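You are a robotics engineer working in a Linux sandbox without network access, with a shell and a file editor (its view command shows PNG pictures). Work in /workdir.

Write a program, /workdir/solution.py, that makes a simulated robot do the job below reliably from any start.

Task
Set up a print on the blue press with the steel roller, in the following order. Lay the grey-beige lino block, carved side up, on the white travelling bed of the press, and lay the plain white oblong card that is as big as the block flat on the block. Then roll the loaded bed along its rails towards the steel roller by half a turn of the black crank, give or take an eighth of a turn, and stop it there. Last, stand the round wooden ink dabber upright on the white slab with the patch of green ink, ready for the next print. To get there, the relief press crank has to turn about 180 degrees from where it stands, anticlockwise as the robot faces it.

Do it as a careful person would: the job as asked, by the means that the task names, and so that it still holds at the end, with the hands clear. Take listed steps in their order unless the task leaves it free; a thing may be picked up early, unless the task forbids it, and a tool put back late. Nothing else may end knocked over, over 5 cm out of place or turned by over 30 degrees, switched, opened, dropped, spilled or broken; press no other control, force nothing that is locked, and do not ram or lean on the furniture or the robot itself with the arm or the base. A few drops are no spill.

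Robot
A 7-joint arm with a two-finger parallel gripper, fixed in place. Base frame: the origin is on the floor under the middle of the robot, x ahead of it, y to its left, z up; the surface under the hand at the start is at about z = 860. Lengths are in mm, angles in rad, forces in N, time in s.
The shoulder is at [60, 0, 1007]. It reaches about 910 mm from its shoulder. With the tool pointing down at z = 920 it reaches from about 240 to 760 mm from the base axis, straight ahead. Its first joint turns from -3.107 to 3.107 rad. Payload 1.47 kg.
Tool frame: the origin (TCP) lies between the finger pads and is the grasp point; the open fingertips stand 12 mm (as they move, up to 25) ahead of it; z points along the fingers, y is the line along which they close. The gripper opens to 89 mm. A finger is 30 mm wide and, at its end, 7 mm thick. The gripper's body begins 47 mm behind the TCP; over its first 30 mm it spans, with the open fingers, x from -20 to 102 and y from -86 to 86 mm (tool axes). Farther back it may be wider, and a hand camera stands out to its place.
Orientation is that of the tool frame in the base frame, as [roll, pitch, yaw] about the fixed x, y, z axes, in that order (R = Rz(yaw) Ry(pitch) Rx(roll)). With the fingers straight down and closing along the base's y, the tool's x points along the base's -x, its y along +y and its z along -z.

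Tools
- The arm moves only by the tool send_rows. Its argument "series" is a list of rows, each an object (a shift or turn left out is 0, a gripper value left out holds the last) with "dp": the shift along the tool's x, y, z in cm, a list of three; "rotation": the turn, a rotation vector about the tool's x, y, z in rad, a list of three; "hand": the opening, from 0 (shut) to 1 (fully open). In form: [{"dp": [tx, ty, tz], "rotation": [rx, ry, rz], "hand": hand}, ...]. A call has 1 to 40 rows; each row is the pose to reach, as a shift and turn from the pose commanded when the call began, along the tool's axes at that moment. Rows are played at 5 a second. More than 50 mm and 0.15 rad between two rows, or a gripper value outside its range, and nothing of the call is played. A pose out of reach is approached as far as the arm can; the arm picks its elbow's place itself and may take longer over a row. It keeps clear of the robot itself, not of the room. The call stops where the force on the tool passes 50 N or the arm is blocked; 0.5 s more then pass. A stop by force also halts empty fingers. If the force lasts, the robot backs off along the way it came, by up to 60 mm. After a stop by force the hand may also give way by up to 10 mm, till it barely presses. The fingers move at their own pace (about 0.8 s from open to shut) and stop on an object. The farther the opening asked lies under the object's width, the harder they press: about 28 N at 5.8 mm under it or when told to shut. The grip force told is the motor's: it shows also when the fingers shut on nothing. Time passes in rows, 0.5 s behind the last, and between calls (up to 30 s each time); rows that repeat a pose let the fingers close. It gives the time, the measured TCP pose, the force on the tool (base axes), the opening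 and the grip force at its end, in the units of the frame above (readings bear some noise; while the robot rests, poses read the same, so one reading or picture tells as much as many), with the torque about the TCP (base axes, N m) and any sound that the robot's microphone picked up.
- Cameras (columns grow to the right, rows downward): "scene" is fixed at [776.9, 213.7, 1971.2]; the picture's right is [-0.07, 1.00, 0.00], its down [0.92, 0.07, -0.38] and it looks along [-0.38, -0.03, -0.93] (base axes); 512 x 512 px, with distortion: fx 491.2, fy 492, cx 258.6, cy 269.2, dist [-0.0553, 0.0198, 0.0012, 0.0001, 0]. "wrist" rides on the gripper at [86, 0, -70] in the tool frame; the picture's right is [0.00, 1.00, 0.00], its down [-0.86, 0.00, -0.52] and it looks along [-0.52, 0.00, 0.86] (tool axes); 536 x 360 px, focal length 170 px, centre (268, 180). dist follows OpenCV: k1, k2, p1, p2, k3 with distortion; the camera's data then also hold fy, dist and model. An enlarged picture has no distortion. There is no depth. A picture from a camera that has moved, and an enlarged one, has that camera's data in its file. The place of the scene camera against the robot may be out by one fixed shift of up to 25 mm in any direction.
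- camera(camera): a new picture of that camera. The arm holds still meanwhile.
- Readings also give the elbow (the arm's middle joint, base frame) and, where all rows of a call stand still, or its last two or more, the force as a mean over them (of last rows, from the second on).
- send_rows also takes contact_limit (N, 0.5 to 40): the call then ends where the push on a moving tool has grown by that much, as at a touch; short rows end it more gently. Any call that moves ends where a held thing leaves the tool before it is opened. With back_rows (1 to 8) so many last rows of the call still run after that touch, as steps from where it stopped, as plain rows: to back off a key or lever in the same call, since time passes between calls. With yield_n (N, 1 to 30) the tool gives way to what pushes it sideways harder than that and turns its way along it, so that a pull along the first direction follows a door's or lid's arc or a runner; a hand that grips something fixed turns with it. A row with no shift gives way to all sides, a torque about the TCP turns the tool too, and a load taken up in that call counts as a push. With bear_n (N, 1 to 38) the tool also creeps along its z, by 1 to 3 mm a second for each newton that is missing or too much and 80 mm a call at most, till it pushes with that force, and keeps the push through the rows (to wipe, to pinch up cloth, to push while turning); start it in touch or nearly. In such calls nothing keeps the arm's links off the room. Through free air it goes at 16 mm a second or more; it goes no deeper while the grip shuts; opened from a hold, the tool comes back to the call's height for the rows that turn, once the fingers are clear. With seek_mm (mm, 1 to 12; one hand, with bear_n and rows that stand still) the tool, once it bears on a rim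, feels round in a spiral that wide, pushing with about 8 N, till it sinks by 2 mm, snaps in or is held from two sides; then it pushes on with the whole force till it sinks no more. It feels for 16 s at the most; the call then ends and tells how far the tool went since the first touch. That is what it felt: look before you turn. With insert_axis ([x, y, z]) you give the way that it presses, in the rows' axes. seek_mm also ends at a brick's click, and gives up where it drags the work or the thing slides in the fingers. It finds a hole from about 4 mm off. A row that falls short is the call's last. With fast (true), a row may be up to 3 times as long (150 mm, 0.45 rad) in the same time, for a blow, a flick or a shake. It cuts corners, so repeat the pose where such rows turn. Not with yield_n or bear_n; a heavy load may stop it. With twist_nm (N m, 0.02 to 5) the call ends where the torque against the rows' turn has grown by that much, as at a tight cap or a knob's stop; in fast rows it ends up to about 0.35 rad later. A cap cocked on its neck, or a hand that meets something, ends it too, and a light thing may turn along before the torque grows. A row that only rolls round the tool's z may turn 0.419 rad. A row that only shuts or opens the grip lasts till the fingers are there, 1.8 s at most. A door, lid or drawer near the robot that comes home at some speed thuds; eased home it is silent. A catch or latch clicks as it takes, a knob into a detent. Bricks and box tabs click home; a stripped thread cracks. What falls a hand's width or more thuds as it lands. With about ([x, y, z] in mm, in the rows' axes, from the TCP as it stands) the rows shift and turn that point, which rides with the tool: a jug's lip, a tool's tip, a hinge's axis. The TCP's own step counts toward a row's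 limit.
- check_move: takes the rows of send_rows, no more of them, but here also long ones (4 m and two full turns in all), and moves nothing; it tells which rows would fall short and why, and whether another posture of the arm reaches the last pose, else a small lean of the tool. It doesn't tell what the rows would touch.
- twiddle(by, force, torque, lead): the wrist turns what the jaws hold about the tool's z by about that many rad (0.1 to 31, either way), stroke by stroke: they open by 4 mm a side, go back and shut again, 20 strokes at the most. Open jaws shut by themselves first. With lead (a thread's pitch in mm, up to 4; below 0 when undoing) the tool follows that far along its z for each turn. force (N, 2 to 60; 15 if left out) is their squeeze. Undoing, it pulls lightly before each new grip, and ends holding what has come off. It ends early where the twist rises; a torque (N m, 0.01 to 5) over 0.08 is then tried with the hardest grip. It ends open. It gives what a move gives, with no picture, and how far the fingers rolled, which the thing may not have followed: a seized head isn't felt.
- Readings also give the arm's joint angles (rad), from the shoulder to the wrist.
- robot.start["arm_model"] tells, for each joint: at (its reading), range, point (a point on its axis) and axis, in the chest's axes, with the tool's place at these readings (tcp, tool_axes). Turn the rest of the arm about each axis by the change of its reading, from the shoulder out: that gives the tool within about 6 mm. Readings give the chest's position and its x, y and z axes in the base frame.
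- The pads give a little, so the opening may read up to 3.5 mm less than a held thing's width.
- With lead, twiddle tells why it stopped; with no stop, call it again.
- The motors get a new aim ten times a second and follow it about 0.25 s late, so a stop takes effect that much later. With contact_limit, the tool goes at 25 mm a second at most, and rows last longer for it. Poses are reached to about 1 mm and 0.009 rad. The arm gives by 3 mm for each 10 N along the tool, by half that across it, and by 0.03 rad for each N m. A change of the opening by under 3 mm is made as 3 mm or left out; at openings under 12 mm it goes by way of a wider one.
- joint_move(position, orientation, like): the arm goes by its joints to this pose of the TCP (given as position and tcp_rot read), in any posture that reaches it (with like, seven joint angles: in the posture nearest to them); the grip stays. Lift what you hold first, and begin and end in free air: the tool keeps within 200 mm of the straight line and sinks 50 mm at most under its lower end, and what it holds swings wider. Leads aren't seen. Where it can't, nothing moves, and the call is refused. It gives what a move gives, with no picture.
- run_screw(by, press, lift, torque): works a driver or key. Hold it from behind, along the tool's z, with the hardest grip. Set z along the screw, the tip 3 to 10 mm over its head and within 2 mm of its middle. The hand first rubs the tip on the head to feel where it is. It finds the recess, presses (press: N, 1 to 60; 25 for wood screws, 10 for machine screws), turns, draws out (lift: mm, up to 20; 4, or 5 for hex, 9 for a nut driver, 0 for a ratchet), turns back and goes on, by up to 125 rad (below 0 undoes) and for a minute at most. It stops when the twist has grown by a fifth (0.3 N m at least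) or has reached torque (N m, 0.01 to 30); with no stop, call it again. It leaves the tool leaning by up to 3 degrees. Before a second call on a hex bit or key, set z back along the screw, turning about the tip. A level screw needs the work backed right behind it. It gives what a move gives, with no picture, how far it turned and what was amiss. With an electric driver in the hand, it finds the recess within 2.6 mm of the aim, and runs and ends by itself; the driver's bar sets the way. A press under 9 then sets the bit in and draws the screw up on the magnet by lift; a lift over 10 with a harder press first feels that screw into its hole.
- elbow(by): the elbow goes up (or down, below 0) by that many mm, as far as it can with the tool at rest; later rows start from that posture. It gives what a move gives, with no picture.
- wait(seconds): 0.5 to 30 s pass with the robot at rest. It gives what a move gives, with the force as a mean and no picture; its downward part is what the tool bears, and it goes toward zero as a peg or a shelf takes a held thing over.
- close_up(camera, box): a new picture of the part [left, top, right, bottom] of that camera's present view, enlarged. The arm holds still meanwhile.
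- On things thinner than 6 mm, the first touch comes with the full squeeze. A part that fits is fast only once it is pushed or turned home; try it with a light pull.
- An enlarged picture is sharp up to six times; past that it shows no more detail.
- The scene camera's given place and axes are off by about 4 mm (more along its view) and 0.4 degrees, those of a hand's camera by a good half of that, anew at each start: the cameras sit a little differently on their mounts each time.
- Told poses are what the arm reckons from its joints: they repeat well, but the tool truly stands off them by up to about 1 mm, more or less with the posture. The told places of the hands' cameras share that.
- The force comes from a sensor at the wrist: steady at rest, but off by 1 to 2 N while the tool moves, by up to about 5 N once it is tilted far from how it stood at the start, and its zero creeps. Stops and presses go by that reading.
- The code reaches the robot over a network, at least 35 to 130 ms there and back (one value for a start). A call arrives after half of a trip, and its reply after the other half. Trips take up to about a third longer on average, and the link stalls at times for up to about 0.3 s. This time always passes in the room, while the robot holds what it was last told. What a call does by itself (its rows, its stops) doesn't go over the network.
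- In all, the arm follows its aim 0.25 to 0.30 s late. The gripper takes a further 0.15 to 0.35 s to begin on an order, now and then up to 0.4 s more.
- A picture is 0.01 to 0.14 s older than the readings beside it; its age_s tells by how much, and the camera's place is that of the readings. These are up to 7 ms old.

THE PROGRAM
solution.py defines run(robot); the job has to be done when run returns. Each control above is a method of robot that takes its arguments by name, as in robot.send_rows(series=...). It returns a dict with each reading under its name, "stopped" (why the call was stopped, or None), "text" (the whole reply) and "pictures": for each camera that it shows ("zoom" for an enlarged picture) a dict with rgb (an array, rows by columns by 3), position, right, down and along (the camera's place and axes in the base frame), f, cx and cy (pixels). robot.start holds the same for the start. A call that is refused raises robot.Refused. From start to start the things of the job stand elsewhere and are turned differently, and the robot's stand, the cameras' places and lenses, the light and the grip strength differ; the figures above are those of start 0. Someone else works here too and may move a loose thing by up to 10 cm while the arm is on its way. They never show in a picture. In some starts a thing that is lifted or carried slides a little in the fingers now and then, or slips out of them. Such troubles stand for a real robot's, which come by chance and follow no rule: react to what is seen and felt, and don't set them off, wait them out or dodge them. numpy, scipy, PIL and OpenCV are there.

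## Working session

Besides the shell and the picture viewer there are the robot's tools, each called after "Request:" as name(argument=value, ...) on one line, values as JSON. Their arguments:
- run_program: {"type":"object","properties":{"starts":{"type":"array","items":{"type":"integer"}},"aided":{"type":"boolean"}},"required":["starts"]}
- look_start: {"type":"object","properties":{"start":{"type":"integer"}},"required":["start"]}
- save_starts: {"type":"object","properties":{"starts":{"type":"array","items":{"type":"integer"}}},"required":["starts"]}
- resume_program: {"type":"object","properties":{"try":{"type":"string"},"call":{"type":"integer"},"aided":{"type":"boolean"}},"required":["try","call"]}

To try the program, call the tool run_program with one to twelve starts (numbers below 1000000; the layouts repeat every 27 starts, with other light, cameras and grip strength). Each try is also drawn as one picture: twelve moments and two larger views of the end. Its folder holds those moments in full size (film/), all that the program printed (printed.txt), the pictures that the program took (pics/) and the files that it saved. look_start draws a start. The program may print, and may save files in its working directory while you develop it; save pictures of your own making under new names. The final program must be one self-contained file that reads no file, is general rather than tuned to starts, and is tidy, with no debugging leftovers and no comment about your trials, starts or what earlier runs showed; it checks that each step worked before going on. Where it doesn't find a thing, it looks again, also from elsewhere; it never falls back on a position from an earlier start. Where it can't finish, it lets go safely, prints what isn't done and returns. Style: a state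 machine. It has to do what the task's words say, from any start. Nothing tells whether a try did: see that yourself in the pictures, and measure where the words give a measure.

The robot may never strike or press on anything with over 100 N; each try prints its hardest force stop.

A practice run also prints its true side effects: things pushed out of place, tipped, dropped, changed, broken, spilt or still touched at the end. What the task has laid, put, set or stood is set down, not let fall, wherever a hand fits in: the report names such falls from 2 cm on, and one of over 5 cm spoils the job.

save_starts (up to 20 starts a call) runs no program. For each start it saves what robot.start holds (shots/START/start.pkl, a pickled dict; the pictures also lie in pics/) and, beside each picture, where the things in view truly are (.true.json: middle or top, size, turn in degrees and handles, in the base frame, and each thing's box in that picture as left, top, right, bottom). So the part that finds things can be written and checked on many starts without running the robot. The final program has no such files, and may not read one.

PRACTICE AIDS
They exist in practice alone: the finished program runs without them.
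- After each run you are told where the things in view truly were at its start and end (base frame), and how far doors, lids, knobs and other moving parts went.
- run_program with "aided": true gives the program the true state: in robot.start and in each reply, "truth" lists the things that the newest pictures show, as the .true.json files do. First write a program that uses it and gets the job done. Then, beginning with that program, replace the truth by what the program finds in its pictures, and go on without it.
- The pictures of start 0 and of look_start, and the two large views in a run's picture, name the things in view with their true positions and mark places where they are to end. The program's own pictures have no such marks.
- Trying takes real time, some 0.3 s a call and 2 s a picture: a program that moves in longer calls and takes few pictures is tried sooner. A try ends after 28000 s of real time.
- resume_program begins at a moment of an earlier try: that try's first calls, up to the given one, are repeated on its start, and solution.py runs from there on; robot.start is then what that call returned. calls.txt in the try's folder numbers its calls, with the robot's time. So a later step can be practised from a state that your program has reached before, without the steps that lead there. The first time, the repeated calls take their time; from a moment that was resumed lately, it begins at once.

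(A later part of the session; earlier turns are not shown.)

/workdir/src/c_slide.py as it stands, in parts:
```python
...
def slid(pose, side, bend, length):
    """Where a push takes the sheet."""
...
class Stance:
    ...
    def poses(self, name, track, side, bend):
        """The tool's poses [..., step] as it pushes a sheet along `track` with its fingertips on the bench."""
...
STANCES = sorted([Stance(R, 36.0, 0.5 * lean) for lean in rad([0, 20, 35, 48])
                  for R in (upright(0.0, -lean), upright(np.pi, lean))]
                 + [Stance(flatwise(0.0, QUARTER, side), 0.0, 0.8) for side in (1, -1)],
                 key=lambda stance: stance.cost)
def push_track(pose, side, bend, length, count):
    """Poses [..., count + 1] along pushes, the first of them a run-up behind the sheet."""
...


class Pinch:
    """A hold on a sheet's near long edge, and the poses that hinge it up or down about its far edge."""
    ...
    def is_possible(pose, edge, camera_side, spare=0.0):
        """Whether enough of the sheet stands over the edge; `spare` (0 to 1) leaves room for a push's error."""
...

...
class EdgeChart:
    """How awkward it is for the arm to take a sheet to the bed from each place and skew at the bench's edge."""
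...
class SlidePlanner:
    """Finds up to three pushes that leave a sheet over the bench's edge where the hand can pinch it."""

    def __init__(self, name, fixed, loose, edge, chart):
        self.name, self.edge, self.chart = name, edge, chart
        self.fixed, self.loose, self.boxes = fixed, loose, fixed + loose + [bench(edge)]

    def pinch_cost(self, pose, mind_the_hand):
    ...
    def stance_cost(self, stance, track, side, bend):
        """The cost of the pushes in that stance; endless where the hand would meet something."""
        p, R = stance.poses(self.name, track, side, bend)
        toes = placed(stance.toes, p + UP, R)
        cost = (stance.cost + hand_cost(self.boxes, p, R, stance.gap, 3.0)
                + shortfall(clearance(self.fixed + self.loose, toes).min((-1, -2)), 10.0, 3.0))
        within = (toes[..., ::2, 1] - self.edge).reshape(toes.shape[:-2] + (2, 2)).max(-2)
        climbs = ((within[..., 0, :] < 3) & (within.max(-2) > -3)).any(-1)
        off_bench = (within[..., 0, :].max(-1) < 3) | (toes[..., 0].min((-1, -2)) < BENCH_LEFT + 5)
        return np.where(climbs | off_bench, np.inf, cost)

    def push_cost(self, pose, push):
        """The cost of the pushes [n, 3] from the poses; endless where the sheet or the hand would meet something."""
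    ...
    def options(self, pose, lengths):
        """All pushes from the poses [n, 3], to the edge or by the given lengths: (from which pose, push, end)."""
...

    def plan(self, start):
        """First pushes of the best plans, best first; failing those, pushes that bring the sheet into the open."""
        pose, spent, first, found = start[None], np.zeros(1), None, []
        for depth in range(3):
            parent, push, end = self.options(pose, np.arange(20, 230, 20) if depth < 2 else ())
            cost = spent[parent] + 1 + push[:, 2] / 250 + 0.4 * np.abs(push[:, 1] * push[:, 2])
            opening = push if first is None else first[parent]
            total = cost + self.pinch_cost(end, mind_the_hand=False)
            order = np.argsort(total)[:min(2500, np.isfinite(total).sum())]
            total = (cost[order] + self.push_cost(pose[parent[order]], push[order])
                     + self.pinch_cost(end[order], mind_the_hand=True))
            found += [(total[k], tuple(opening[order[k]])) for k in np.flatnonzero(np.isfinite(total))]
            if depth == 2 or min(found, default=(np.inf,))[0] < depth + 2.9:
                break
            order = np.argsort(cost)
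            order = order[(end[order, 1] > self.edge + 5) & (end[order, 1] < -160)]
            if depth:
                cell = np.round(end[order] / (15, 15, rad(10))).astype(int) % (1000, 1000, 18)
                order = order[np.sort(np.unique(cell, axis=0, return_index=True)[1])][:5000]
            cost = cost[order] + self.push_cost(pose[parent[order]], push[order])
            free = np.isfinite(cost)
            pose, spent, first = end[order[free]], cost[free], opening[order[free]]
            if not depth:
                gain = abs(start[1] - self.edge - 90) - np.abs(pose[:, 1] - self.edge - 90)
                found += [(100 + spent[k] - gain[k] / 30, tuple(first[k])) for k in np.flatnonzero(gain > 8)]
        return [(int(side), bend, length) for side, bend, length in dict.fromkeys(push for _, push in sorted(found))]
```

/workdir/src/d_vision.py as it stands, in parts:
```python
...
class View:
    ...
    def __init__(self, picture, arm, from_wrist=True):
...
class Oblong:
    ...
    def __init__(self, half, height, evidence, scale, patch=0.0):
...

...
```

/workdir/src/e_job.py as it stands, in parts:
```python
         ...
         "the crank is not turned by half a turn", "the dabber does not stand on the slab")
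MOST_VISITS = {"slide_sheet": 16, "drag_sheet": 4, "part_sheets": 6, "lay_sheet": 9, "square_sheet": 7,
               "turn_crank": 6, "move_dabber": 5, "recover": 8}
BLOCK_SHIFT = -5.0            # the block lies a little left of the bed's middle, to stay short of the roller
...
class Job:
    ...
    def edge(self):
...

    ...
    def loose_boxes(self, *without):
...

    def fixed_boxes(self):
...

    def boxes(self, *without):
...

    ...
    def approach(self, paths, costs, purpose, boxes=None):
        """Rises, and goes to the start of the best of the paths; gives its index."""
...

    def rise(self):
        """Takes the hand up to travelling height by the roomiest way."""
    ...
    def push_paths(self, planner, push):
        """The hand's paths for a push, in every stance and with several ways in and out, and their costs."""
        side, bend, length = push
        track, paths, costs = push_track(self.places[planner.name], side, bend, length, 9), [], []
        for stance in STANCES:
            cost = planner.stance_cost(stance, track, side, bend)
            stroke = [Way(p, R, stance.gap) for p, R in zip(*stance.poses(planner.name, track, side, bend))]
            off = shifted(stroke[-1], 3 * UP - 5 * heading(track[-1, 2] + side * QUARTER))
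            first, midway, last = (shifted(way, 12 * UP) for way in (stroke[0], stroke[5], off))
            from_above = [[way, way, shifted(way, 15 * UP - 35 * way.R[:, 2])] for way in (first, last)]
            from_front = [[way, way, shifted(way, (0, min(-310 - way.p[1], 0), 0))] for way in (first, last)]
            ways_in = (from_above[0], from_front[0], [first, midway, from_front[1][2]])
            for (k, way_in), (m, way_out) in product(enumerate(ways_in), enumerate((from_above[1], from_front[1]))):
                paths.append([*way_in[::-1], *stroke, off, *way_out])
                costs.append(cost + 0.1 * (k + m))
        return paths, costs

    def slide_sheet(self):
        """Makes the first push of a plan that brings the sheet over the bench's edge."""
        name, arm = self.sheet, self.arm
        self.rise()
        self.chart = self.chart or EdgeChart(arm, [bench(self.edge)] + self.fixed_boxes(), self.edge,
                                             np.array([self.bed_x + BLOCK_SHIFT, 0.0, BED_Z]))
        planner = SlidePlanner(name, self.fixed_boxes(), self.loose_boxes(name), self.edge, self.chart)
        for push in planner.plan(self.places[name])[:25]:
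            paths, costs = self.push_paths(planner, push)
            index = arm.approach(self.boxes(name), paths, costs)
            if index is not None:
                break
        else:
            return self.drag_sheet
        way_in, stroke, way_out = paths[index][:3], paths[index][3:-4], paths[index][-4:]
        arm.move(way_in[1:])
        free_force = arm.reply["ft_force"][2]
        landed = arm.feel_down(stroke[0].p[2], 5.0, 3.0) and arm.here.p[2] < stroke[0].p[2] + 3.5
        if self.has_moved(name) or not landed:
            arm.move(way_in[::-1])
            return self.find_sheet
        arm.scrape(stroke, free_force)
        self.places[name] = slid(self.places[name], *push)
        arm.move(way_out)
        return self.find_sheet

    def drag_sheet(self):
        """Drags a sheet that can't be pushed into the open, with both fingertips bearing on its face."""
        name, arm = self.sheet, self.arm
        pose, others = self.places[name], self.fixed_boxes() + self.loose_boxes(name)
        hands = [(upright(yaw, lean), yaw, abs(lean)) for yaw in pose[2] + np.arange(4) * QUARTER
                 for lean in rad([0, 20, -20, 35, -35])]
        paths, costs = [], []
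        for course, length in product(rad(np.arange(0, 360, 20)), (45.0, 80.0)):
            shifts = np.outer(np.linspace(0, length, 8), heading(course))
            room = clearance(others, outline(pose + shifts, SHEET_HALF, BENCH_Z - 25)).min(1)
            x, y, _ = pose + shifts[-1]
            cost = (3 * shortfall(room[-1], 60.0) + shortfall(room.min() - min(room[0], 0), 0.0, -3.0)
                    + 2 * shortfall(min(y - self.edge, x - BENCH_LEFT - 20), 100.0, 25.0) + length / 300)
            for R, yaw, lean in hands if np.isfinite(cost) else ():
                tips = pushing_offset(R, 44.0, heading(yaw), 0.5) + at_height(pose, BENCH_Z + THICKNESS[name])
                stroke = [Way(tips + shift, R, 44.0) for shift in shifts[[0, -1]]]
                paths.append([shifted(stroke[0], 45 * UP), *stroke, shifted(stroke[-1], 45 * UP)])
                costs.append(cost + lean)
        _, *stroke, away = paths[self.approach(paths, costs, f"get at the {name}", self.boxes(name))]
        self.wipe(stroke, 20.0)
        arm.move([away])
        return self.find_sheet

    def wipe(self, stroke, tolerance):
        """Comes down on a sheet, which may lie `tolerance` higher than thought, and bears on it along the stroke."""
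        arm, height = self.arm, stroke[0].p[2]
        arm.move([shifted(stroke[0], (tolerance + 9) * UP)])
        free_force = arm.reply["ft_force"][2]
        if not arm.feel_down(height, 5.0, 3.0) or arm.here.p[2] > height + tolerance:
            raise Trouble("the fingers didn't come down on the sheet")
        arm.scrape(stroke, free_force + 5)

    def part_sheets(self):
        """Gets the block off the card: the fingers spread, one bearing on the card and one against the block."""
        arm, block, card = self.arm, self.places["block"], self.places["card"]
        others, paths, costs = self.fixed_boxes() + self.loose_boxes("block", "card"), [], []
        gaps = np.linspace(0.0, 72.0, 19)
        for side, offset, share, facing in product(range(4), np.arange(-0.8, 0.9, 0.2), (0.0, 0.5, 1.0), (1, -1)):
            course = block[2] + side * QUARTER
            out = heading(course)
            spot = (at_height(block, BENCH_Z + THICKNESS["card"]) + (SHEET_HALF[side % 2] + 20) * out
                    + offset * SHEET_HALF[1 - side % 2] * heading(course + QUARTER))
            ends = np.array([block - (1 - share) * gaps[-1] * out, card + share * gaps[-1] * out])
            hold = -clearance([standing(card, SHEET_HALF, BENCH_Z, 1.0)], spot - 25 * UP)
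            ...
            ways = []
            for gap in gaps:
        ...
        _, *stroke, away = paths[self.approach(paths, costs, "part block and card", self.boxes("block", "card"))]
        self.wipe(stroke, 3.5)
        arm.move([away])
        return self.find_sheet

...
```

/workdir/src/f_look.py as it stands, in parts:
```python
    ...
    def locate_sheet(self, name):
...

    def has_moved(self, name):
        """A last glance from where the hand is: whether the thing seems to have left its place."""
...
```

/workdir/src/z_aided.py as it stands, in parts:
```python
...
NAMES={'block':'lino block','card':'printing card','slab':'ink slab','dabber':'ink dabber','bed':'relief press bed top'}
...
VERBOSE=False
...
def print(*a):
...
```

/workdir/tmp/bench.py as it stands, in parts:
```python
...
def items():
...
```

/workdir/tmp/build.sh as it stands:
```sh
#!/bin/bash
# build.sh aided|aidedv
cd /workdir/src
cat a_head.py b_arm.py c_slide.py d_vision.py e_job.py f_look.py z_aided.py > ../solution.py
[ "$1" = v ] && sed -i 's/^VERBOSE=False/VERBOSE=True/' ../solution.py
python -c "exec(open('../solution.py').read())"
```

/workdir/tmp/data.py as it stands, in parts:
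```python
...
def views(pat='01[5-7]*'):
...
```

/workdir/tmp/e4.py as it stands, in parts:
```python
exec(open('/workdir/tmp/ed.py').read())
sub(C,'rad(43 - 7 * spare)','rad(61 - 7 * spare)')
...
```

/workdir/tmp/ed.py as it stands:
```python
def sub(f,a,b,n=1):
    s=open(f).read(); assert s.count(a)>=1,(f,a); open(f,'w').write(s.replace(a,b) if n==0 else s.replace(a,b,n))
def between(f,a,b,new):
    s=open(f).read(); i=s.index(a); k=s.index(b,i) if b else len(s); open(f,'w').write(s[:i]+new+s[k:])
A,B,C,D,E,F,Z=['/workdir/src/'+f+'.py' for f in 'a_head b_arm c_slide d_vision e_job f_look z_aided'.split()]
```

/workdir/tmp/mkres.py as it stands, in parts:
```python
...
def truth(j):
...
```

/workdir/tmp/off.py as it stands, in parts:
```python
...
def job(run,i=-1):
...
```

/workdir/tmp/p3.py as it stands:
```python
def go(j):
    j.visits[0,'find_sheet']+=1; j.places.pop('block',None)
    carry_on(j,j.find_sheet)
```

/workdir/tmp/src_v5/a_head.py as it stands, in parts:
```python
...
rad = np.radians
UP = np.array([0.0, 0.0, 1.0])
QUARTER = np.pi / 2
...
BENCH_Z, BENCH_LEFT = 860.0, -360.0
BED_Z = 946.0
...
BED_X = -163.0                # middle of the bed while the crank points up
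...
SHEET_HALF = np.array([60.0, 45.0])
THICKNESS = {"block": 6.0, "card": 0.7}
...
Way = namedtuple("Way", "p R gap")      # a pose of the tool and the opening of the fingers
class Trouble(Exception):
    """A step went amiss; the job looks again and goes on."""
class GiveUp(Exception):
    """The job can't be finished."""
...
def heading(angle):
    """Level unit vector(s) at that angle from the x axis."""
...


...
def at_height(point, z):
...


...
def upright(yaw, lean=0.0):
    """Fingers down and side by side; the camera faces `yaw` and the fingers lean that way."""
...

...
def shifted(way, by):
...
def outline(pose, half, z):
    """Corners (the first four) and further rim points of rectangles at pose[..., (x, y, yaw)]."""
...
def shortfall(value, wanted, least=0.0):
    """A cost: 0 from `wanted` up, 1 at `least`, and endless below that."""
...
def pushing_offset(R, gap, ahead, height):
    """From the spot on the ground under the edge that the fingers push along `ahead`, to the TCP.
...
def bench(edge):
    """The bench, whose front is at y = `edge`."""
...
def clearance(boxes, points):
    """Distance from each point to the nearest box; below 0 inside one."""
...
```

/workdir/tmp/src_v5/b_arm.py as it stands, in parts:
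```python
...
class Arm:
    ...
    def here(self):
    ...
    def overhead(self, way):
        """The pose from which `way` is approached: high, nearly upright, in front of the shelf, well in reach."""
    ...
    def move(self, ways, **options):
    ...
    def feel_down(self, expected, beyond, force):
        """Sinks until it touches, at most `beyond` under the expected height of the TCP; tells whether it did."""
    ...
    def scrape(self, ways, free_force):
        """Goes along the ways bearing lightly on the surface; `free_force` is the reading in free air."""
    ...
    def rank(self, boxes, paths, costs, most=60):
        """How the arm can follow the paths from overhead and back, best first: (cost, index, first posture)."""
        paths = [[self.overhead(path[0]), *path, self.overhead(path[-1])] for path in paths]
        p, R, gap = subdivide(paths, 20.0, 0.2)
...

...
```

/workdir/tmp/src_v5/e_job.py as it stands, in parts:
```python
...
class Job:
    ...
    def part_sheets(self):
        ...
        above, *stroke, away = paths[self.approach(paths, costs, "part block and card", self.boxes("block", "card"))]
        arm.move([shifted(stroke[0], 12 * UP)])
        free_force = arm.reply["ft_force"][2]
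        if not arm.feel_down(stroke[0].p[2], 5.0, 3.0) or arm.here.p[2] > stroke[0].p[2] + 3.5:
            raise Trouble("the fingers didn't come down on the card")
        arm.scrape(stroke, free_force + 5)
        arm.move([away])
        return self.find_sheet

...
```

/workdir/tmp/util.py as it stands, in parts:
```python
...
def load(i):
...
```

```bash
cd /workdir; cat > tmp/p4.py <<'E'
def go(j):
    global VERBOSE
    a=j.arm; j.places['block']=np.array([-168,-153,rad(-2)])
    for lean,yaw,N,dy in ((20,QUARTER,8,0),(0,QUARTER,8,-15),(-25,-QUARTER,3,-15),(35,QUARTER,15,-10)):
        R=upright(yaw,rad(lean)); t=j.robot.T.get(NAMES['block'])
        c=np.array([-168,-153.,0]) if not t else a.axes.T@(np.array(t['centre'])-a.origin)
        tips=pushing_offset(R,44.,heading(yaw),.5)+at_height(c,BENCH_Z+6)+(0,dy,0)
        st=[Way(tips+(0,-d,0),R,44.) for d in (0,12,24)]
        try: j.approach([[shifted(st[0],45*UP),*st,shifted(st[-1],45*UP)]],[0],'x',j.boxes('block'))
        except Trouble as e: print(str(e)); continue
        a.move([shifted(st[0],25*UP)]); f0=np.array(a.reply['ft_force']); a.feel_down(st[0].p[2],5,3)
        press={"bear_n": float(f0[2]+N), "insert_axis": (-a.here.R[2]).tolist()}
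        a.move([a.here],**press); print('F',a.here.p,a.axes.T@(np.array(a.reply['ft_force'])-f0))
        for k in range(2):
            a.move([shifted(a.here,(0,-12,0))],step=4.,**press); print('F',a.here.p,a.axes.T@(np.array(a.reply['ft_force'])-f0))
        a.move([shifted(a.here,45*UP)]); truth(j)
E
python tmp/mkres.py 031_start2026 tmp/p4.py 12
```

```text
(no output)
```

Request:
resume_program(try="031_start2026", call=65, aided=true)

```text
start 2026: the program crashed; ended at 164 s after 36 calls; force stops 0; side effects: lino block tipped; lino block was dropped, not set down; lino block was let fall 6 cm into its place; picture: runs/050_start2026/film.png
truly, at the start (base frame, mm): lino block middle [624.0, 25.0, 863.0], turned 135.0 degrees; relief press bed top top [684.0, 334.0, 946.0], turned -45.0 degrees; printing card middle [502.0, 106.0, 860.0], turned -44.0 degrees; relief press crank middle [793.0, 213.0, 984.0], turned to 0.0 degrees (shut 0.0, open 667.0); ink dabber middle [414.0, 303.0, 907.0], turned 174.0 degrees; ink slab middle [795.0, -68.0, 864.0], turned 9.0 degrees
truly, at the end (base frame, mm): lino block middle [572.0, 229.0, 871.0], turned 133.0 degrees; relief press bed top top [684.0, 334.0, 946.0], turned -45.0 degrees; printing card middle [502.0, 106.0, 860.0], turned -44.0 degrees; relief press crank middle [793.0, 213.0, 984.0], turned to 0.0 degrees (shut 0.0, open 667.0); ink dabber middle [414.0, 303.0, 907.0], turned 174.0 degrees; ink slab middle [795.0, -68.0, 864.0], turned 9.0 degrees; relief press bed middle [684.0, 334.0, 940.0], slid to 0.0 (shut 0.0, open 326.0)
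truly, parts that move: relief press crank turns from 0 (shut) to 667 (open) degrees: 0 at the start, 0 to 0 on the way, 0 at the end; relief press bed slides from 0 (shut) to 326 (open) mm: 0 at the start, 0 to 0 on the way, 0 at the end
F
F
F
T block [-167.6 -153.8   -2.1] z[860.0, 882.0] t170 | card [-130.2 -290.3    0.9] z[860.0, 861.0] t0
no way for the arm to x
F
F
F
T block [-167.6 -153.8   -2.1] z[860.0, 882.0] t170 | card [-130.2 -290.3    0.9] z[860.0, 861.0] t0
F
F
F
Traceback (most recent call last):
  File "solution.py", line 1889, in run
    try: go(j)
         ~~^^^
  File "solution.py", line 1916, in go
    a.move([shifted(a.here,45*UP)]); truth(j)
    ~~~~~~^^^^^^^^^^^^^^^^^^^^^^^^^
  File "solution.py", line 412, in move
    raise Trouble(stopped)
<run_path>.Trouble: the arm fell short
```

```bash
cd /workdir; cat runs/050_start2026/log.txt | cut -c1-170
```

```text
   approach 0/1 q [ 0.3  0.1  0.1  2.1  0.2  0.6 -0.5]
   feel True 7.5
F [-167.4 -146.3  900.8] [-1.6 -3.5  8.7]
F [-167.8 -155.1  899.7] [-1.2  1.1  7. ]
F [-168.1 -167.3  897.4] [-0.8  2.5  6.8]
T block [-167.6 -153.8   -2.1] z[860.0, 882.0] t170 | card [-130.2 -290.3    0.9] z[860.0, 861.0] t0
   approach None/1 q [ 0.3 -0.1  0.1  1.7  0.2  1.2 -0.5]
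no way for the arm to x
   approach 0/1 q [0.3 0.1 0.1 2.2 0.3 0.5 2.5]
   feel True 4.9
F [-167.  -164.1  898.9] [0.6 0.1 2.6]
F [-167.8 -175.8  896.8] [-0.6  0.4  2.1]
F [-167.3 -188.4  894.6] [-0.6  0.2  2.4]
T block [-167.6 -153.8   -2.1] z[860.0, 882.0] t170 | card [-130.2 -290.3    0.9] z[860.0, 861.0] t0
   approach 0/1 q [ 0.4  0.  -0.   2.3  0.8  0.3 -1. ]
   feel True 5.5
F [-167.2 -164.2  899.4] [-1.1 -6.1 13.8]
F [-166.8 -172.9  898.1] [-0.6  1.3 15.4]
F [-167.3 -183.   896.3] [-0.2  5.2 13.6]
   move t=164 [-167.5 -187.5  929. ] err [ -0.3  -4.5 -12.3] f [ 0.1 -0.4 -0.1] gap 42.9 the arm fell short
```

View /workdir/runs/050_start2026/film.png

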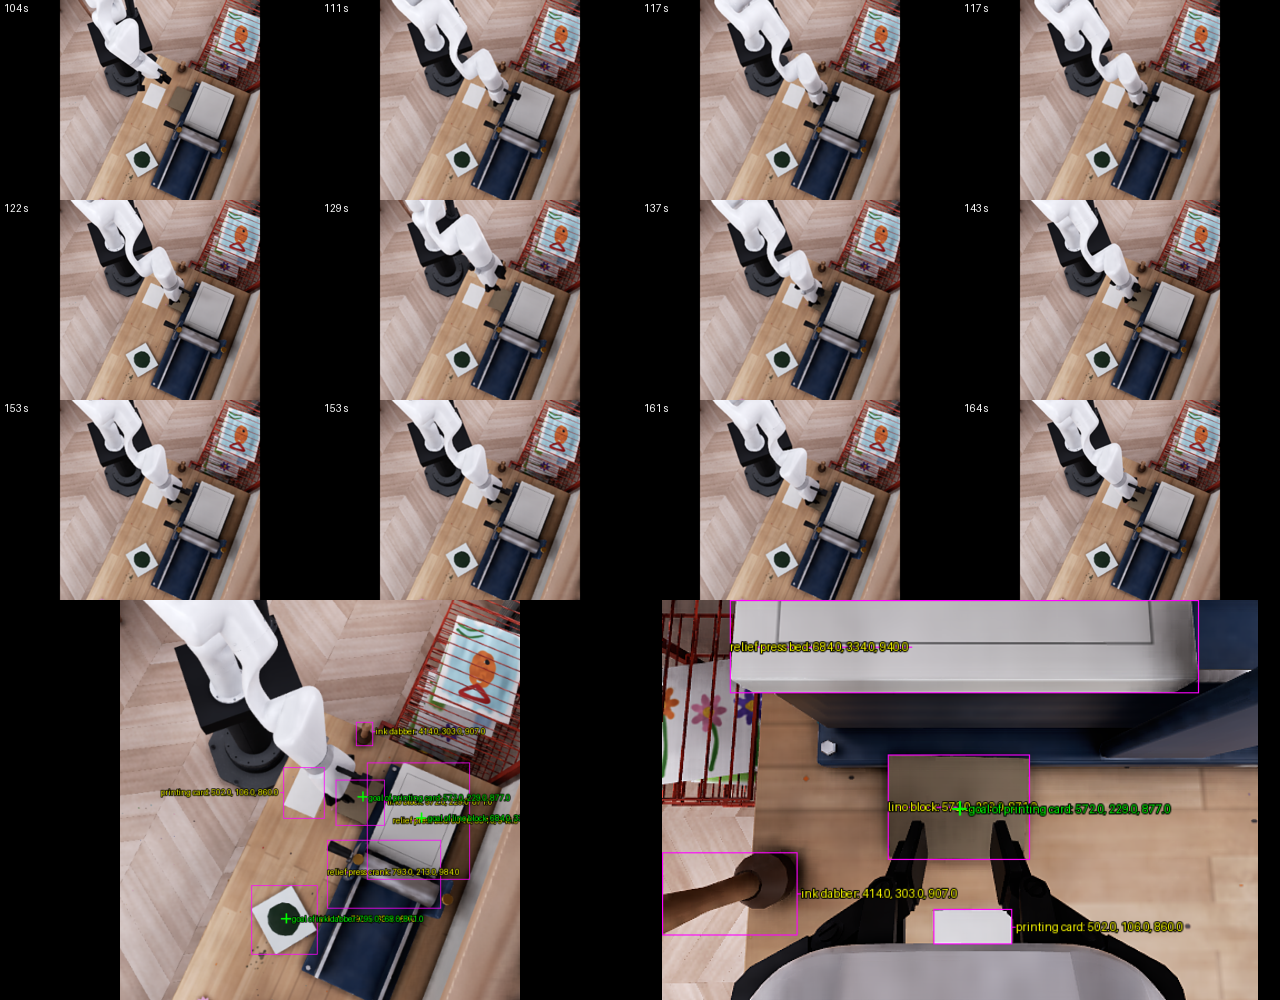

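```bash
cd /workdir/tmp; cat > t3.py <<'E'
exec(open('/workdir/tmp/ed.py').read())
sub(C,'''    def __init__(self, name, fixed, loose, edge, chart):
        self.name, self.edge, self.chart = name, edge, chart
        self.fixed, self.loose, self.boxes = fixed, loose, fixed + loose + [bench(edge)]
''','''    def __init__(self, name, start, fixed, loose, edge, chart):
        self.name, self.start, self.edge, self.chart = name, start, edge, chart
        self.things, self.boxes = fixed + loose, fixed + loose + [bench(edge)]
        rim = outline(start, SHEET_HALF, BENCH_Z - 25)      # what the sheet lies on already doesn't stop it
        self.fixed, self.loose = ([one for one in boxes if clearance([one], rim).min() > -7] for boxes in (fixed, loose))
''')
sub(C,'clearance(self.fixed + self.loose, toes)','clearance(self.things, toes)')
sub(C,'''    def plan(self, start):''','''    def plan(self):''')
sub(C,'start[None], np.zeros(1)','self.start[None], np.zeros(1)')
sub(C,'abs(start[1] - self.edge - 90)','abs(self.start[1] - self.edge - 90)')
sub(E,'''planner = SlidePlanner(name, self.fixed_boxes(), self.loose_boxes(name), self.edge, self.chart)
        for push in planner.plan(self.places[name])[:25]:''','''planner = SlidePlanner(name, self.places[name], self.fixed_boxes(), self.loose_boxes(name), self.edge, self.chart)
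        for push in planner.plan()[:25]:''')
sub(E,'push_track(self.places[planner.name], side','push_track(planner.start, side')
E
python t3.py; cat > t5.py <<'E'
from off import *
import time
for run,i,pose in (('031_start2026',12,(-168,-152,-2)),('031_start2036',13,(-108,-246,-45)),('031_start2034',13,(-168,-202,-1)),('046_start2051',9,(-266,-177,-12))):
    j=job(run,i); V=pickle.load(open(f'/workdir/runs/{run}/views.pkl','rb')); j.places={k:x for w in V[:i+1] for k,x in w['places'].items()}
    j.places['block']=np.array([pose[0],pose[1],rad(pose[2])]); print(run,{k:np.r_[x[:2],np.degrees(x[2])] for k,x in j.places.items()})
    ch=EdgeChart(j.arm,[bench(j.edge)]+j.fixed_boxes(),j.edge,np.array([BED_X-5,0,BED_Z]))
    P=SlidePlanner('block',j.places['block'],j.fixed_boxes(),j.loose_boxes('block'),j.edge,ch)
    pl=P.plan(); print(len(pl),[(s,round(1/b),round(l)) for s,b,l in pl[:8]])
    for push in pl[:6]:
        paths,costs=j.push_paths(P,push); r=j.arm.rank(j.boxes('block'),paths,costs); print('   ',push,len(r),r[:1] and round(r[0][0],1))
E
python t5.py
```

```text
031_start2026 {'slab': array([ 199. , -206.4,   54.4]), 'block': array([-168., -152.,   -2.]), 'card': array([-130.6, -289.4,    0.5]), 'dabber': array([-319. , -220.5,    0. ])}
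0 []
031_start2036 {'slab': array([ 229.8, -327.2,    4.8]), 'block': array([-108., -246.,  -45.]), 'card': array([-130.9, -288.7,    0.6]), 'dabber': array([-169. , -199.1,    0. ])}
0 []
031_start2034 {'slab': array([ 300.1, -310.7,   68. ]), 'block': array([-168., -202.,   -1.]), 'card': array([-130.2, -289.8,    0.4]), 'dabber': array([-271. , -217.7,    0. ])}
0 []
046_start2051 {'slab': array([ 304.4, -296.3,  -45.4]), 'card': array([ -96.4, -219.4,    5.2]), 'dabber': array([-313. , -175.9,    0. ]), 'block': array([-266., -177.,  -12.])}
0 []
```

```bash
cd /workdir/tmp; cat > t3.py <<'E'
exec(open('/workdir/tmp/ed.py').read())
between(E,'    def drag_sheet','    def wipe','''    def drag_card(self):
        """Where no push will do: drags the card into the open and out of the block's way, bearing on its face."""
        pose, others = self.places["card"], self.fixed_boxes() + self.loose_boxes("card")
        hands = [(upright(yaw, lean), yaw, abs(lean))
                 for yaw, lean in product(pose[2] + np.arange(4) * QUARTER, rad([0, 20, -20, 35, -35]))]
        paths, costs = [], []
        for course, length in product(rad(np.arange(0, 360, 15)), (45.0, 80.0, 125.0, 170.0)):
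            shifts = np.outer(np.linspace(0, length, 16), heading(course))
            room = clearance(others, outline(pose + shifts, SHEET_HALF, BENCH_Z - 25)).min(1)
            x, y, _ = pose + shifts[-1]
            cost = (2 * shortfall(room[-1], 60.0) + shortfall(room.min() - min(room[0], 0), 0.0, -3.0)
                    + 2 * shortfall(min(y - self.edge, x - BENCH_LEFT - 20), 90.0, 35.0) + length / 300
                    + 8 * (self.sheet == "block") * shortfall(abs(x - self.places["block"][0]), 220.0))
            for R, yaw, lean in hands if np.isfinite(cost) else ():
                tips = pushing_offset(R, 44.0, heading(yaw), 0.5) + at_height(pose, BENCH_Z + THICKNESS["card"])
                stroke = [Way(tips + shift, R, 44.0) for shift in shifts[[0, -1]]]
                paths.append([shifted(stroke[0], 45 * UP), *stroke, shifted(stroke[-1], 45 * UP)])
                costs.append(cost + lean)
        _, *stroke, away = paths[self.approach(paths, costs, f"get at the {self.sheet}", self.boxes("card"))]
        self.wipe(stroke, 20.0)
        self.places["card"] = pose + at_height(stroke[1].p - stroke[0].p, 0)
        self.arm.move([away])
        self.locate_sheet("card")
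        return self.find_sheet

''')
sub(E,'drag_sheet','drag_card',0); sub(Z,'drag_sheet','drag_card',0)
sub(E,"Comes down on a sheet, which","Comes down on the card, which")
sub(E,"didn't come down on the sheet","didn't come down on the card")
sub(B,'''        paths = [[self.overhead(path[0]), *path''','''        if not paths:
            return []
        paths = [[self.overhead(path[0]), *path''')
E
python t3.py; cd ..; python tmp/mkres.py 031_start2026 tmp/p3.py 12
```

```text
(no output)
```

Request:
resume_program(try="031_start2026", call=65, aided=true)

```text
start 2026: the program ran to its end; ended at 296 s after 91 calls; force stops 0; side effects: lino block tipped; lino block was dropped, not set down; lino block was let fall 6 cm into its place; picture: runs/051_start2026/film.png
truly, at the start (base frame, mm): lino block middle [624.0, 25.0, 863.0], turned 135.0 degrees; relief press bed top top [684.0, 334.0, 946.0], turned -45.0 degrees; printing card middle [502.0, 106.0, 860.0], turned -44.0 degrees; relief press crank middle [793.0, 213.0, 984.0], turned to 0.0 degrees (shut 0.0, open 667.0); ink dabber middle [414.0, 303.0, 907.0], turned 174.0 degrees; ink slab middle [795.0, -68.0, 864.0], turned 9.0 degrees
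truly, at the end (base frame, mm): lino block middle [572.0, 229.0, 871.0], turned 133.0 degrees; relief press bed top top [684.0, 334.0, 946.0], turned -45.0 degrees; printing card middle [616.0, -2.0, 860.0], turned -43.0 degrees; relief press crank middle [793.0, 213.0, 984.0], turned to 0.0 degrees (shut 0.0, open 667.0); ink dabber middle [414.0, 303.0, 907.0], turned 174.0 degrees; ink slab middle [795.0, -68.0, 864.0], turned 9.0 degrees; relief press bed middle [684.0, 334.0, 940.0], slid to 0.0 (shut 0.0, open 326.0)
truly, parts that move: relief press crank turns from 0 (shut) to 667 (open) degrees: 0 at the start, 0 to 0 on the way, 0 at the end; relief press bed slides from 0 (shut) to 326 (open) mm: 0 at the start, 0 to 0 on the way, 0 at the end
drag_card: stopped in row 3: the held thing left the tool; the commanded pose is now the measured one
Not finished (too many tries): the block is not laid on the bed; the card is not laid on the block; the crank
```

```bash
cd /workdir; cat runs/051_start2026/log.txt | cut -c1-150 | head -70
```

```text
  bench True block [-167.8 -151.8   -2. ] z860 err [-0.2  2.   0. ] z860 t170 edge -377.9 up False
-> slide_sheet (step 0, t=120)
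-> drag_card (step 0, t=122)
   approach 150/920 q [ 0.3  0.  -0.1  2.1 -0.   1.  -2.2]
   feel True 0.2
   move t=147 [-104.8 -284.9  884.7] err [-154.7  -39.7    1.4] f [ 0.   0.1 -0.1] gap 44.0 stopped in row 3: the held thing left the tool; the comman
drag_card: stopped in row 3: the held thing left the tool; the commanded pose is now the measured one
   grip 44 44.0 0.0
  bench True block [-168.7 -151.6   -1.5] z860 err [-1.1  2.2  0.5] z860 t170 edge -377.7 up False
-> slide_sheet (step 0, t=158)
-> drag_card (step 0, t=160)
   approach 40/900 q [ 0.2  0.   0.   2.1 -0.   1.   1. ]
   feel True 0.2
  bench True card [ -74.5 -280.5    1.3] z860 err [-0.2  0.7  0.3] z860 t0 edge -378.1 up False
  bench True block [-168.9 -151.8   -1.2] z860 err [-1.3  2.   0.8] z860 t170 edge -377.9 up False
-> slide_sheet (step 0, t=206)
-> drag_card (step 0, t=208)
   approach 20/920 q [ 0.1  0.1  0.1  2.1 -0.   1.   0.9]
   feel True 0.4
  bench True card [  -9.1 -278.5    1.5] z860 err [-0.5  0.5 -0.4] z860 t0 edge -378.2 up False
  bench True block [-168.5 -152.    -1.7] z860 err [-0.9  1.8  0.4] z860 t170 edge -377.9 up False
-> slide_sheet (step 0, t=249)
-> drag_card (step 0, t=252)
   approach 880/920 q [ 0.2  0.2 -0.1  1.9  0.   1.   0.8]
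   feel True 0.3
  bench True card [  26.7 -285.5    2.2] z860 err [-0.1  0.6  0.2] z860 t0 edge -378.2 up False
  bench True block [-168.5 -151.7   -1.5] z860 err [-0.9  2.1  0.5] z860 t170 edge -378.0 up False
-> slide_sheet (step 0, t=292)
-> drag_card (step 0, t=295)
   grip 89 88.8 0.1
Not finished (too many tries): the block is not laid on the bed; the card is not laid on the block; the crank is not turned by half a turn; the dabber
```

```bash
cd /workdir/tmp; cat > t5.py <<'E'
from off import *
import time
for run,i,pose in (('031_start2026',12,(-168,-152,-2)),('031_start2034',13,(-168,-202,-1))):
    j=job(run,i); V=pickle.load(open(f'/workdir/runs/{run}/views.pkl','rb')); j.places={k:x for w in V[:i+1] for k,x in w['places'].items()}
    j.places['block']=np.array([pose[0],pose[1],rad(pose[2])]); j.places['card'][0]=40
    ch=EdgeChart(j.arm,[bench(j.edge)]+j.fixed_boxes(),j.edge,np.array([BED_X-5,0,BED_Z]))
    P=SlidePlanner('block',j.places['block'],j.fixed_boxes(),j.loose_boxes('block'),j.edge,ch)
    pl=P.plan(); print(run,len(pl),[(s,round(1/b),round(l)) for s,b,l in pl[:8]])
    for push in [(s,b,L) for s in (0,2,3) for b in (-1/150,-1/300,1e-6,1/300,1/150) for L in (40,)]:
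        tr=push_track(P.start,*push,7); rim=outline(tr[1:],SHEET_HALF,BENCH_Z-25)
        p,R=STANCES[-1].poses('block',tr,*push[:2])
        print(push[0],round(1/push[1]),'rim',clearance(P.fixed,rim).min().round(),clearance(P.loose,rim).min().round(),'stances',np.array([P.stance_cost(s,tr,*push[:2]) for s in STANCES]))
    print([(s.gap,round(s.cost,2)) for s in STANCES])
E
python t5.py
```

```text
031_start2026 0 []
0 -150 rim 7.0 68.0 stances [inf inf inf inf inf inf inf inf inf inf]
0 -300 rim 11.0 66.0 stances [inf inf inf inf inf inf inf inf inf inf]
0 1000000 rim 14.0 66.0 stances [inf inf inf inf inf inf inf inf inf 0.9]
0 300 rim 9.0 68.0 stances [inf inf inf inf inf inf inf inf inf 0.9]
0 150 rim -0.0 68.0 stances [0.5 inf 0.6 0.6 inf inf inf inf inf 0.9]
2 -150 rim -6.0 34.0 stances [0.2 0.2 0.3 0.3 0.5 0.5 inf 1.1 0.9 inf]
2 -300 rim 3.0 28.0 stances [1.2 1.3 1.2 1.2 inf inf inf inf 1.  inf]
2 1000000 rim 13.0 28.0 stances [inf inf inf inf inf inf inf inf 1.2 inf]
2 300 rim 12.0 34.0 stances [inf inf inf inf inf inf inf inf inf inf]
2 150 rim 7.0 41.0 stances [inf inf inf inf inf inf inf inf inf inf]
3 -150 rim 14.0 52.0 stances [inf inf inf inf inf inf inf inf inf inf]
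3 -300 rim 14.0 58.0 stances [inf inf inf inf inf inf inf inf inf inf]
3 1000000 rim 14.0 66.0 stances [inf inf inf inf inf inf inf inf inf inf]
3 300 rim 14.0 68.0 stances [inf inf inf inf inf inf inf inf inf inf]
3 150 rim 14.0 68.0 stances [inf inf inf inf inf inf inf inf inf inf]
[(36.0, np.float64(0.0)), (36.0, np.float64(0.0)), (36.0, np.float64(0.17)), (36.0, np.float64(0.17)), (36.0, np.float64(0.31)), (36.0, np.float64(0.31)), (36.0, np.float64(0.42)), (36.0, np.float64(0.42)), (0.0, 0.8), (0.0, 0.8)]
031_start2034 46 [(3, 200, 186), (3, 200, 120), (3, -200, 20), (3, 200, 140), (3, 200, 160), (3, 1000000, 100), (3, 200, 100), (3, 1000000, 40)]
0 -150 rim 30.0 21.0 stances [inf inf inf inf inf inf inf inf inf inf]
0 -300 rim 30.0 21.0 stances [inf inf inf inf inf inf inf inf inf inf]
0 1000000 rim 30.0 21.0 stances [inf inf inf inf inf inf inf inf inf inf]
0 300 rim 30.0 21.0 stances [inf inf inf inf inf inf inf inf inf inf]
0 150 rim 21.0 21.0 stances [inf inf inf inf inf inf inf inf inf inf]
2 -150 rim 18.0 -15.0 stances [0.5 0.1 inf 0.2 inf inf inf inf 0.9 0.9]
2 -300 rim 27.0 -6.0 stances [0.3 0.1 inf 0.2 inf inf inf inf 0.9 1.2]
2 1000000 rim 30.0 -5.0 stances [0.2 0.1 inf 0.2 inf inf inf inf 0.9 2.1]
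2 300 rim 30.0 -15.0 stances [0.2 0.1 inf 0.2 inf inf inf inf 0.9 inf]
2 150 rim 30.0 -17.0 stances [0.6 1.  inf 0.3 inf inf inf inf 0.9 inf]
3 -150 rim 30.0 17.0 stances [inf inf inf inf 0.7 0.7 inf 0.6 inf inf]
3 -300 rim 30.0 18.0 stances [inf inf inf inf 0.7 0.7 inf 0.6 inf inf]
3 1000000 rim 30.0 20.0 stances [inf inf inf inf 0.7 0.7 inf 0.6 inf inf]
3 300 rim 30.0 18.0 stances [inf inf inf inf 0.9 0.9 inf 0.8 inf inf]
3 150 rim 30.0 16.0 stances [inf inf inf inf inf inf inf inf inf inf]
[(36.0, np.float64(0.0)), (36.0, np.float64(0.0)), (36.0, np.float64(0.17)), (36.0, np.float64(0.17)), (36.0, np.float64(0.31)), (36.0, np.float64(0.31)), (36.0, np.float64(0.42)), (36.0, np.float64(0.42)), (0.0, 0.8), (0.0, 0.8)]
```

```bash
cd /workdir/tmp; cp -r ../src src_v6; cat > t3.py <<'E'
exec(open('/workdir/tmp/ed.py').read())
sub(C,'''(end[order, 1] < -160)]''','''(end[order, 1] < max(-160, self.start[1] + 10))]''')
between(C,'''            if not depth:
                gain''',None,'''            gain = abs(self.start[1] - self.edge - 90) - np.abs(pose[:, 1] - self.edge - 90)
            found += [(100 + spent[k] - gain[k] / 30, tuple(first[k])) for k in np.flatnonzero(gain > 8)]
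        return [(int(side), bend, length) for side, bend, length in dict.fromkeys(push for _, push in sorted(found))]

    def plan_aside(self, x):
        """Pushes that take the sheet farther from x and leave it well on the bench, best first."""
        parent, push, end = self.options(self.start[None], np.arange(20, 230, 20))
        cost = (self.push_cost(self.start[None][parent], push) + shortfall(end[:, 1] - self.edge, 80.0, 35.0)
                + 8 * shortfall(np.abs(end[:, 0] - x), 260.0, min(abs(self.start[0] - x) + 15, 250.0)))
        return [(int(push[k, 0]), *push[k, 1:]) for k in np.argsort(cost) if np.isfinite(cost[k])]


''')
between(E,'    def slide_sheet','    def part_sheets','''    def planner(self, name):
        self.chart = self.chart or EdgeChart(self.arm, [bench(self.edge)] + self.fixed_boxes(), self.edge,
                                             np.array([self.bed_x + BLOCK_SHIFT, 0.0, BED_Z]))
        return SlidePlanner(name, self.places[name], self.fixed_boxes(), self.loose_boxes(name), self.edge, self.chart)

    def try_push(self, planner, pushes):
        """Makes the first of the pushes for which the arm has a way; tells whether there was one."""
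        name, arm = planner.name, self.arm
        self.rise()
        for push in pushes[:25]:
            paths, costs = self.push_paths(planner, push)
            index = arm.approach(self.boxes(name), paths, costs)
            if index is not None:
                break
        else:
            return False
        way_in, stroke, way_out = paths[index][:3], paths[index][3:-4], paths[index][-4:]
        arm.move(way_in[1:])
        free_force = arm.reply["ft_force"][2]
        landed = arm.feel_down(stroke[0].p[2], 5.0, 3.0) and arm.here.p[2] < stroke[0].p[2] + 3.5
        if self.has_moved(name) or not landed:
            arm.move(way_in[::-1])
            return True
        arm.scrape(stroke, free_force)
        self.places[name] = slid(self.places[name], *push)
        arm.move(way_out)
        return True

    def slide_sheet(self):
        """Makes the first push of a plan that brings the sheet over the bench's edge."""
        planner = self.planner(self.sheet)
        if self.try_push(planner, planner.plan()):
            return self.find_sheet
        if self.sheet == "block":
            return self.clear_card
        raise GiveUp("no push brings the card to the bench's edge")

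    def clear_card(self):
        """Pushes the card out of the block's way."""
        planner = self.planner("card")
        if not self.try_push(planner, planner.plan_aside(self.places["block"][0])):
            raise GiveUp("no push brings the block to the bench's edge")
        self.locate_sheet("card")
        return self.find_sheet

''')
sub(E,'''        self.wipe(stroke, 3.5)
''','''        arm.move([shifted(stroke[0], 12 * UP)])
        free_force = arm.reply["ft_force"][2]
        if not arm.feel_down(stroke[0].p[2], 5.0, 3.0) or arm.here.p[2] > stroke[0].p[2] + 3.5:
            raise Trouble("the fingers didn't come down on the card")
        arm.scrape(stroke, free_force + 5)
''')
sub(E,'drag_card','clear_card',0); sub(Z,'drag_card','clear_card',0)
E
python t3.py; python t5.py | grep start; cd ..; python tmp/mkres.py 031_start2026 tmp/p3.py 12
```

```text
031_start2026 0 []
031_start2034 47 [(3, 200, 186), (3, 200, 120), (3, -200, 20), (3, 200, 140), (3, 200, 160), (3, 1000000, 100), (3, 200, 100), (3, 1000000, 40)]
```

Request:
resume_program(try="031_start2026", call=65, aided=true)

```text
start 2026: the program ran to its end; ended at 459 s after 200 calls; force stops 0; side effects: lino block tipped; picture: runs/052_start2026/film.png
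truly, at the start (base frame, mm): lino block middle [624.0, 25.0, 863.0], turned 135.0 degrees; relief press bed top top [684.0, 334.0, 946.0], turned -45.0 degrees; printing card middle [502.0, 106.0, 860.0], turned -44.0 degrees; relief press crank middle [793.0, 213.0, 984.0], turned to 0.0 degrees (shut 0.0, open 667.0); ink dabber middle [414.0, 303.0, 907.0], turned 174.0 degrees; ink slab middle [795.0, -68.0, 864.0], turned 9.0 degrees
truly, at the end (base frame, mm): lino block middle [680.0, 76.0, 863.0], turned 134.0 degrees; relief press bed top top [684.0, 334.0, 946.0], turned -45.0 degrees; printing card middle [359.0, 219.0, 860.0], turned -54.0 degrees; relief press crank middle [793.0, 213.0, 984.0], turned to 0.0 degrees (shut 0.0, open 667.0); ink dabber middle [414.0, 303.0, 907.0], turned 174.0 degrees; ink slab middle [795.0, -68.0, 864.0], turned 9.0 degrees; relief press bed middle [684.0, 334.0, 940.0], slid to 0.0 (shut 0.0, open 326.0)
truly, parts that move: relief press crank turns from 0 (shut) to 667 (open) degrees: 0 at the start, 0 to 0 on the way, 0 at the end; relief press bed slides from 0 (shut) to 326 (open) mm: 0 at the start, 0 to 0 on the way, 0 at the end; eighth drying rack leaf turns from 0 (shut) to 40 (open) degrees: -0 at the start, -0 to -0 on the way, -0 at the end; ninth drying rack leaf turns from 0 (shut) to 40 (open) degrees: -0 at the start, -0 to -0 on the way, -0 at the end; seventh drying rack leaf turns from 0 (shut) to 40 (open) degrees: -0 at the start, -0 to -0 on the way, -0 at the end; tenth drying rack leaf turns from 0 (shut) to 40 (open) degrees: -0 at the start, -0 to -0 on the way, -0 at the end; sixth drying rack leaf turns from 0 (shut) to 40 (open) degrees: -0 at the start, -0 to -0 on the way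, -0 at the end
Not finished (too many tries): the block is not laid on the bed; the card is not laid on the block; the crank
```

```bash
cd /workdir; cat runs/052_start2026/log.txt | cut -c1-150 | head -90
```

```text
  bench True block [-167.4 -151.9   -1.9] z860 err [0.2 1.9 0.2] z860 t170 edge -378.0 up False
-> slide_sheet (step 0, t=119)
   approach 48/60 q [ 0.7  0.5 -0.6  1.6  0.3  1.2  2.5]
   feel True -0.3
  MOVED block [-167.4 -151.9   -1.9] z860 err [0.2 1.9 0.2] z860 t170
  bench True block [-168.5 -151.7   -1.4] z860 err [-0.9  2.1  0.6] z860 t170 edge -377.5 up False
-> slide_sheet (step 0, t=146)
   approach 48/60 q [ 0.8  0.5 -0.6  1.6  0.3  1.2  2.5]
   feel True -0.2
  bench True block [-192.8 -151.1   -3.8] z860 err [-1.8  1.9  0.3] z860 t171 edge -377.3 up False
-> slide_sheet (step 0, t=175)
   approach 58/60 q [ 0.7 -0.  -0.5  2.3 -0.   0.9  2.6]
   feel True -0.1
  MOVED block [-192.8 -151.1   -3.8] z860 err [-1.1  1.2  0.3] z860 t170
  bench True block [-114.8 -160.7    3.5] z860 err [ 0.5  1.6 -0.4] z860 t171 edge -377.5 up False
-> slide_sheet (step 0, t=209)
   approach 42/60 q [ 0.5  0.3 -0.   2.  -1.1  0.9  1.9]
   feel True -0.6
  bench True block [-135.  -165.6    2.8] z860 err [ 0.   0.9 -0.1] z860 t180 edge -377.6 up False
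-> slide_sheet (step 0, t=236)
   approach 54/60 q [ 1.   0.3 -0.6  1.8  0.2  1.1  2.7]
   feel True -0.2
  bench True block [ -41.  -180.6  -16. ] z860 err [0.  0.9 0. ] z860 t180 edge -377.7 up False | card [-130.5 -289.6    0.7] z860 err [-0.3  0.7 -0.2
-> slide_sheet (step 0, t=267)
   approach 7/60 q [ 0.2  0.3  0.1  1.7 -0.   1.1 -1.7]
   feel True 0.0
  bench True block [  -2.8 -186.    -8.4] z860 err [38.3 -4.5  7.6] z860 t180 edge -377.7 up False | card [-130.4 -289.5    0.7] z860 err [-0.2  0.8 -
-> slide_sheet (step 0, t=293)
-> clear_card (step 0, t=296)
   approach 0/60 q [-0.   0.1  0.1  1.9 -0.   1.1 -2.3]
   feel True 0.1
  bench True card [-270.4 -292.4    0.7] z860 err [-140.2   -2.1   -0.3] z860 t0 edge -377.7 up False
  bench True block [  -2.6 -185.8   -8.4] z860 err [38.4 -4.3  7.6] z860 t180 edge -377.8 up False
-> slide_sheet (step 0, t=329)
   approach 7/60 q [ 0.2  0.3  0.1  1.7 -0.   1.1 -1.9]
   feel True -0.1
  bench True block [  16.8 -184.5   -1.3] z860 err [-0.2  1.2 -0.2] z860 t180 edge -377.8 up False
-> slide_sheet (step 0, t=355)
-> clear_card (step 0, t=358)
   approach 0/60 q [ 0.3 -0.1  0.   2.2  0.   1.  -2. ]
   feel True -0.2
  bench True card [-290.3 -295.6    8.1] z860 err [0.5 0.9 0.2] z860 t0 edge -377.9 up False
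  bench True block [  16.8 -185.1   -0.9] z860 err [-0.1  0.6  0.2] z860 t180 edge -377.8 up False
-> slide_sheet (step 0, t=389)
-> clear_card (step 0, t=392)
   approach 0/60 q [ 0.3 -0.2  0.1  2.3  0.   1.  -2.1]
   feel True -0.1
  bench True card [-311.5 -294.6    0.5] z860 err [ 0.5  0.5 -0.5] z860 t0 edge -377.9 up False
  bench True block [  17.1 -185.2   -0.8] z860 err [0.2 0.6 0.3] z860 t180 edge -377.9 up False
-> slide_sheet (step 0, t=422)
-> clear_card (step 0, t=425)
   approach 48/60 q [ 0.5 -0.   0.1  2.1  0.   1.   1.4]
   feel True -0.1
  bench True card [-311.6 -311.    -8.7] z860 err [-0.3  0.3  0.3] z860 t0 edge -378.0 up False
  bench True block [  16.7 -184.9   -1. ] z860 err [-0.3  0.8  0.1] z860 t180 edge -377.9 up False
-> slide_sheet (step 0, t=455)
-> clear_card (step 0, t=458)
   grip 89 88.8 0.1
Not finished (too many tries): the block is not laid on the bed; the card is not laid on the block; the crank is not turned by half a turn; the dabber
```

```bash
cd /workdir/tmp; cat mc.py | head -50; nproc; cat > cov.py <<'E'
import os; os.environ['OMP_NUM_THREADS']='1'; os.environ['OPENBLAS_NUM_THREADS']='1'
from off import *
import multiprocessing as mp,time
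if len(sys.argv)>2: exec(open(sys.argv[2]).read())
name=sys.argv[1]
j=job('031_start2026',12)
ch=EdgeChart(j.arm,[bench(j.edge)]+j.fixed_boxes(),j.edge,np.array([BED_X-5,0,BED_Z]))
j.places={'slab':np.array([250,-260,.5])}
if name=='block': j.places['card']=np.array([-130,-290,0.])
def one(a):
    pose=np.array([a[0],a[1],rad(a[2])])
    if clearance(j.fixed_boxes()+j.loose_boxes(),outline(pose,SHEET_HALF,BENCH_Z-25)).min()<-3: return ' '
    for n in range(7):
        if any(Pinch.is_possible(pose,j.edge,s) for s in (1,-1)): return str(n)
        pl=SlidePlanner(name,pose,j.fixed_boxes(),j.loose_boxes(),j.edge,ch).plan()
        if not pl: return 'X' if n==0 else 'x'
        pose=slid(pose,*pl[0])
    return 'L'
xs=np.arange(-280,141,35); ys=(-165,-180,-195,-210,-230,-260); ws=(0,30,60,90,120,150)
A=[(x,y,w) for y in ys for x in xs for w in ws]; t=time.time()
with mp.Pool() as P: R=np.array(P.map(one,A,2)).reshape(len(ys),len(xs),-1)
print('     '+' '.join(f'{x:6d}' for x in xs))
for y,r in zip(ys,R): print(y,'|'.join(''.join(c) for c in r))
print(time.time()-t)
E
python cov.py block; python cov.py card
```

```text
exec(open('/workdir/tmp/tp.py').read())
rng=np.random.default_rng(int(sys.argv[1])); n=bad=0
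for i in range(27):
    K,fixed,loose,pose=world(i); out=f'{i:2d}'
    for name,nm in (('block','lino block'),('card','printing card')):
        l=loose+([standing(pose('printing card'),SHEET_HALF,860,.7)] if name=='block' else [])
        S=SlidePlanner(name,fixed,l,-380,K.shoulder,185)
        if sys.argv[1]=='0': out+=' | '+solve(S,pose(nm))[1]; continue
        k=0
        while k<4:
            p=pose(nm)+rng.uniform(30,100)*heading(rng.uniform(0,7))+[0,0,rng.uniform(-.4,.4)]
            if clearance(fixed+l,outline(p,SHEET_HALF,860.5)).min()<3 or p[1]<-350: continue
            k+=1; ok,o=solve(S,p); n+=1
            if not ok: bad+=1; print(i,name,p[:2],np.degrees(wrap(p[2],np.pi)).round(),o)
    if sys.argv[1]=='0': print(out)
print(n,bad)
2
       -280   -245   -210   -175   -140   -105    -70    -35      0     35     70    105    140
-165 X    X|3     |4     |3     |4     |4     |X     |X     |X     |X     |X     |x     |4     
-180 2  X 4|3  4  |3  3  |3  3  |3  2  |3  3  |3  X  |X  X  |X  X  |X  X  |2  X  |1  4  |      
-195 233243|334222|333 3 |33    |3     |3     |3 3  2|222 22|222332|222332|222231|122211| 22  2
-210 234233| 33222| 3    |      |      |      |      | 21 22|111322|111221|112221|1222 1|  2   
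-230 223222| 322 2|      |      |      |      |      |    1 |111222|111221|112111|1 2111|      
-260 233132|  21  |      |      |      |      |      |      |1 112 |111121|112111|11111 |      
23.32140874862671
       -280   -245   -210   -175   -140   -105    -70    -35      0     35     70    105    140
-165 X    X|2     |2     |3     |3     |3     |X     |X     |X     |X     |X     |5     |3     
-180 2  X 3|2  2  |2  2  |2  2  |1  3  |1  2  |2  3  |X  X  |X  X  |X  X  |2  X  |1  3  |      
-195 212222|211222|211222|211221|111221|111221|111221|111322|221322|122312|122211|122211| 22  2
-210 112222|111222|111222|111222|111222|111221|111221|111221|111221|111221|122211|1222 1|  2   
-230 112122|111122|111122|111122|111112|111111|111111|111111|111111|111111|111111|1 1111|      
-260 221122|211122|111121|111121|111121|111121|111111|111111|111111|111111|111111|11111 |      
28.157655954360962
```

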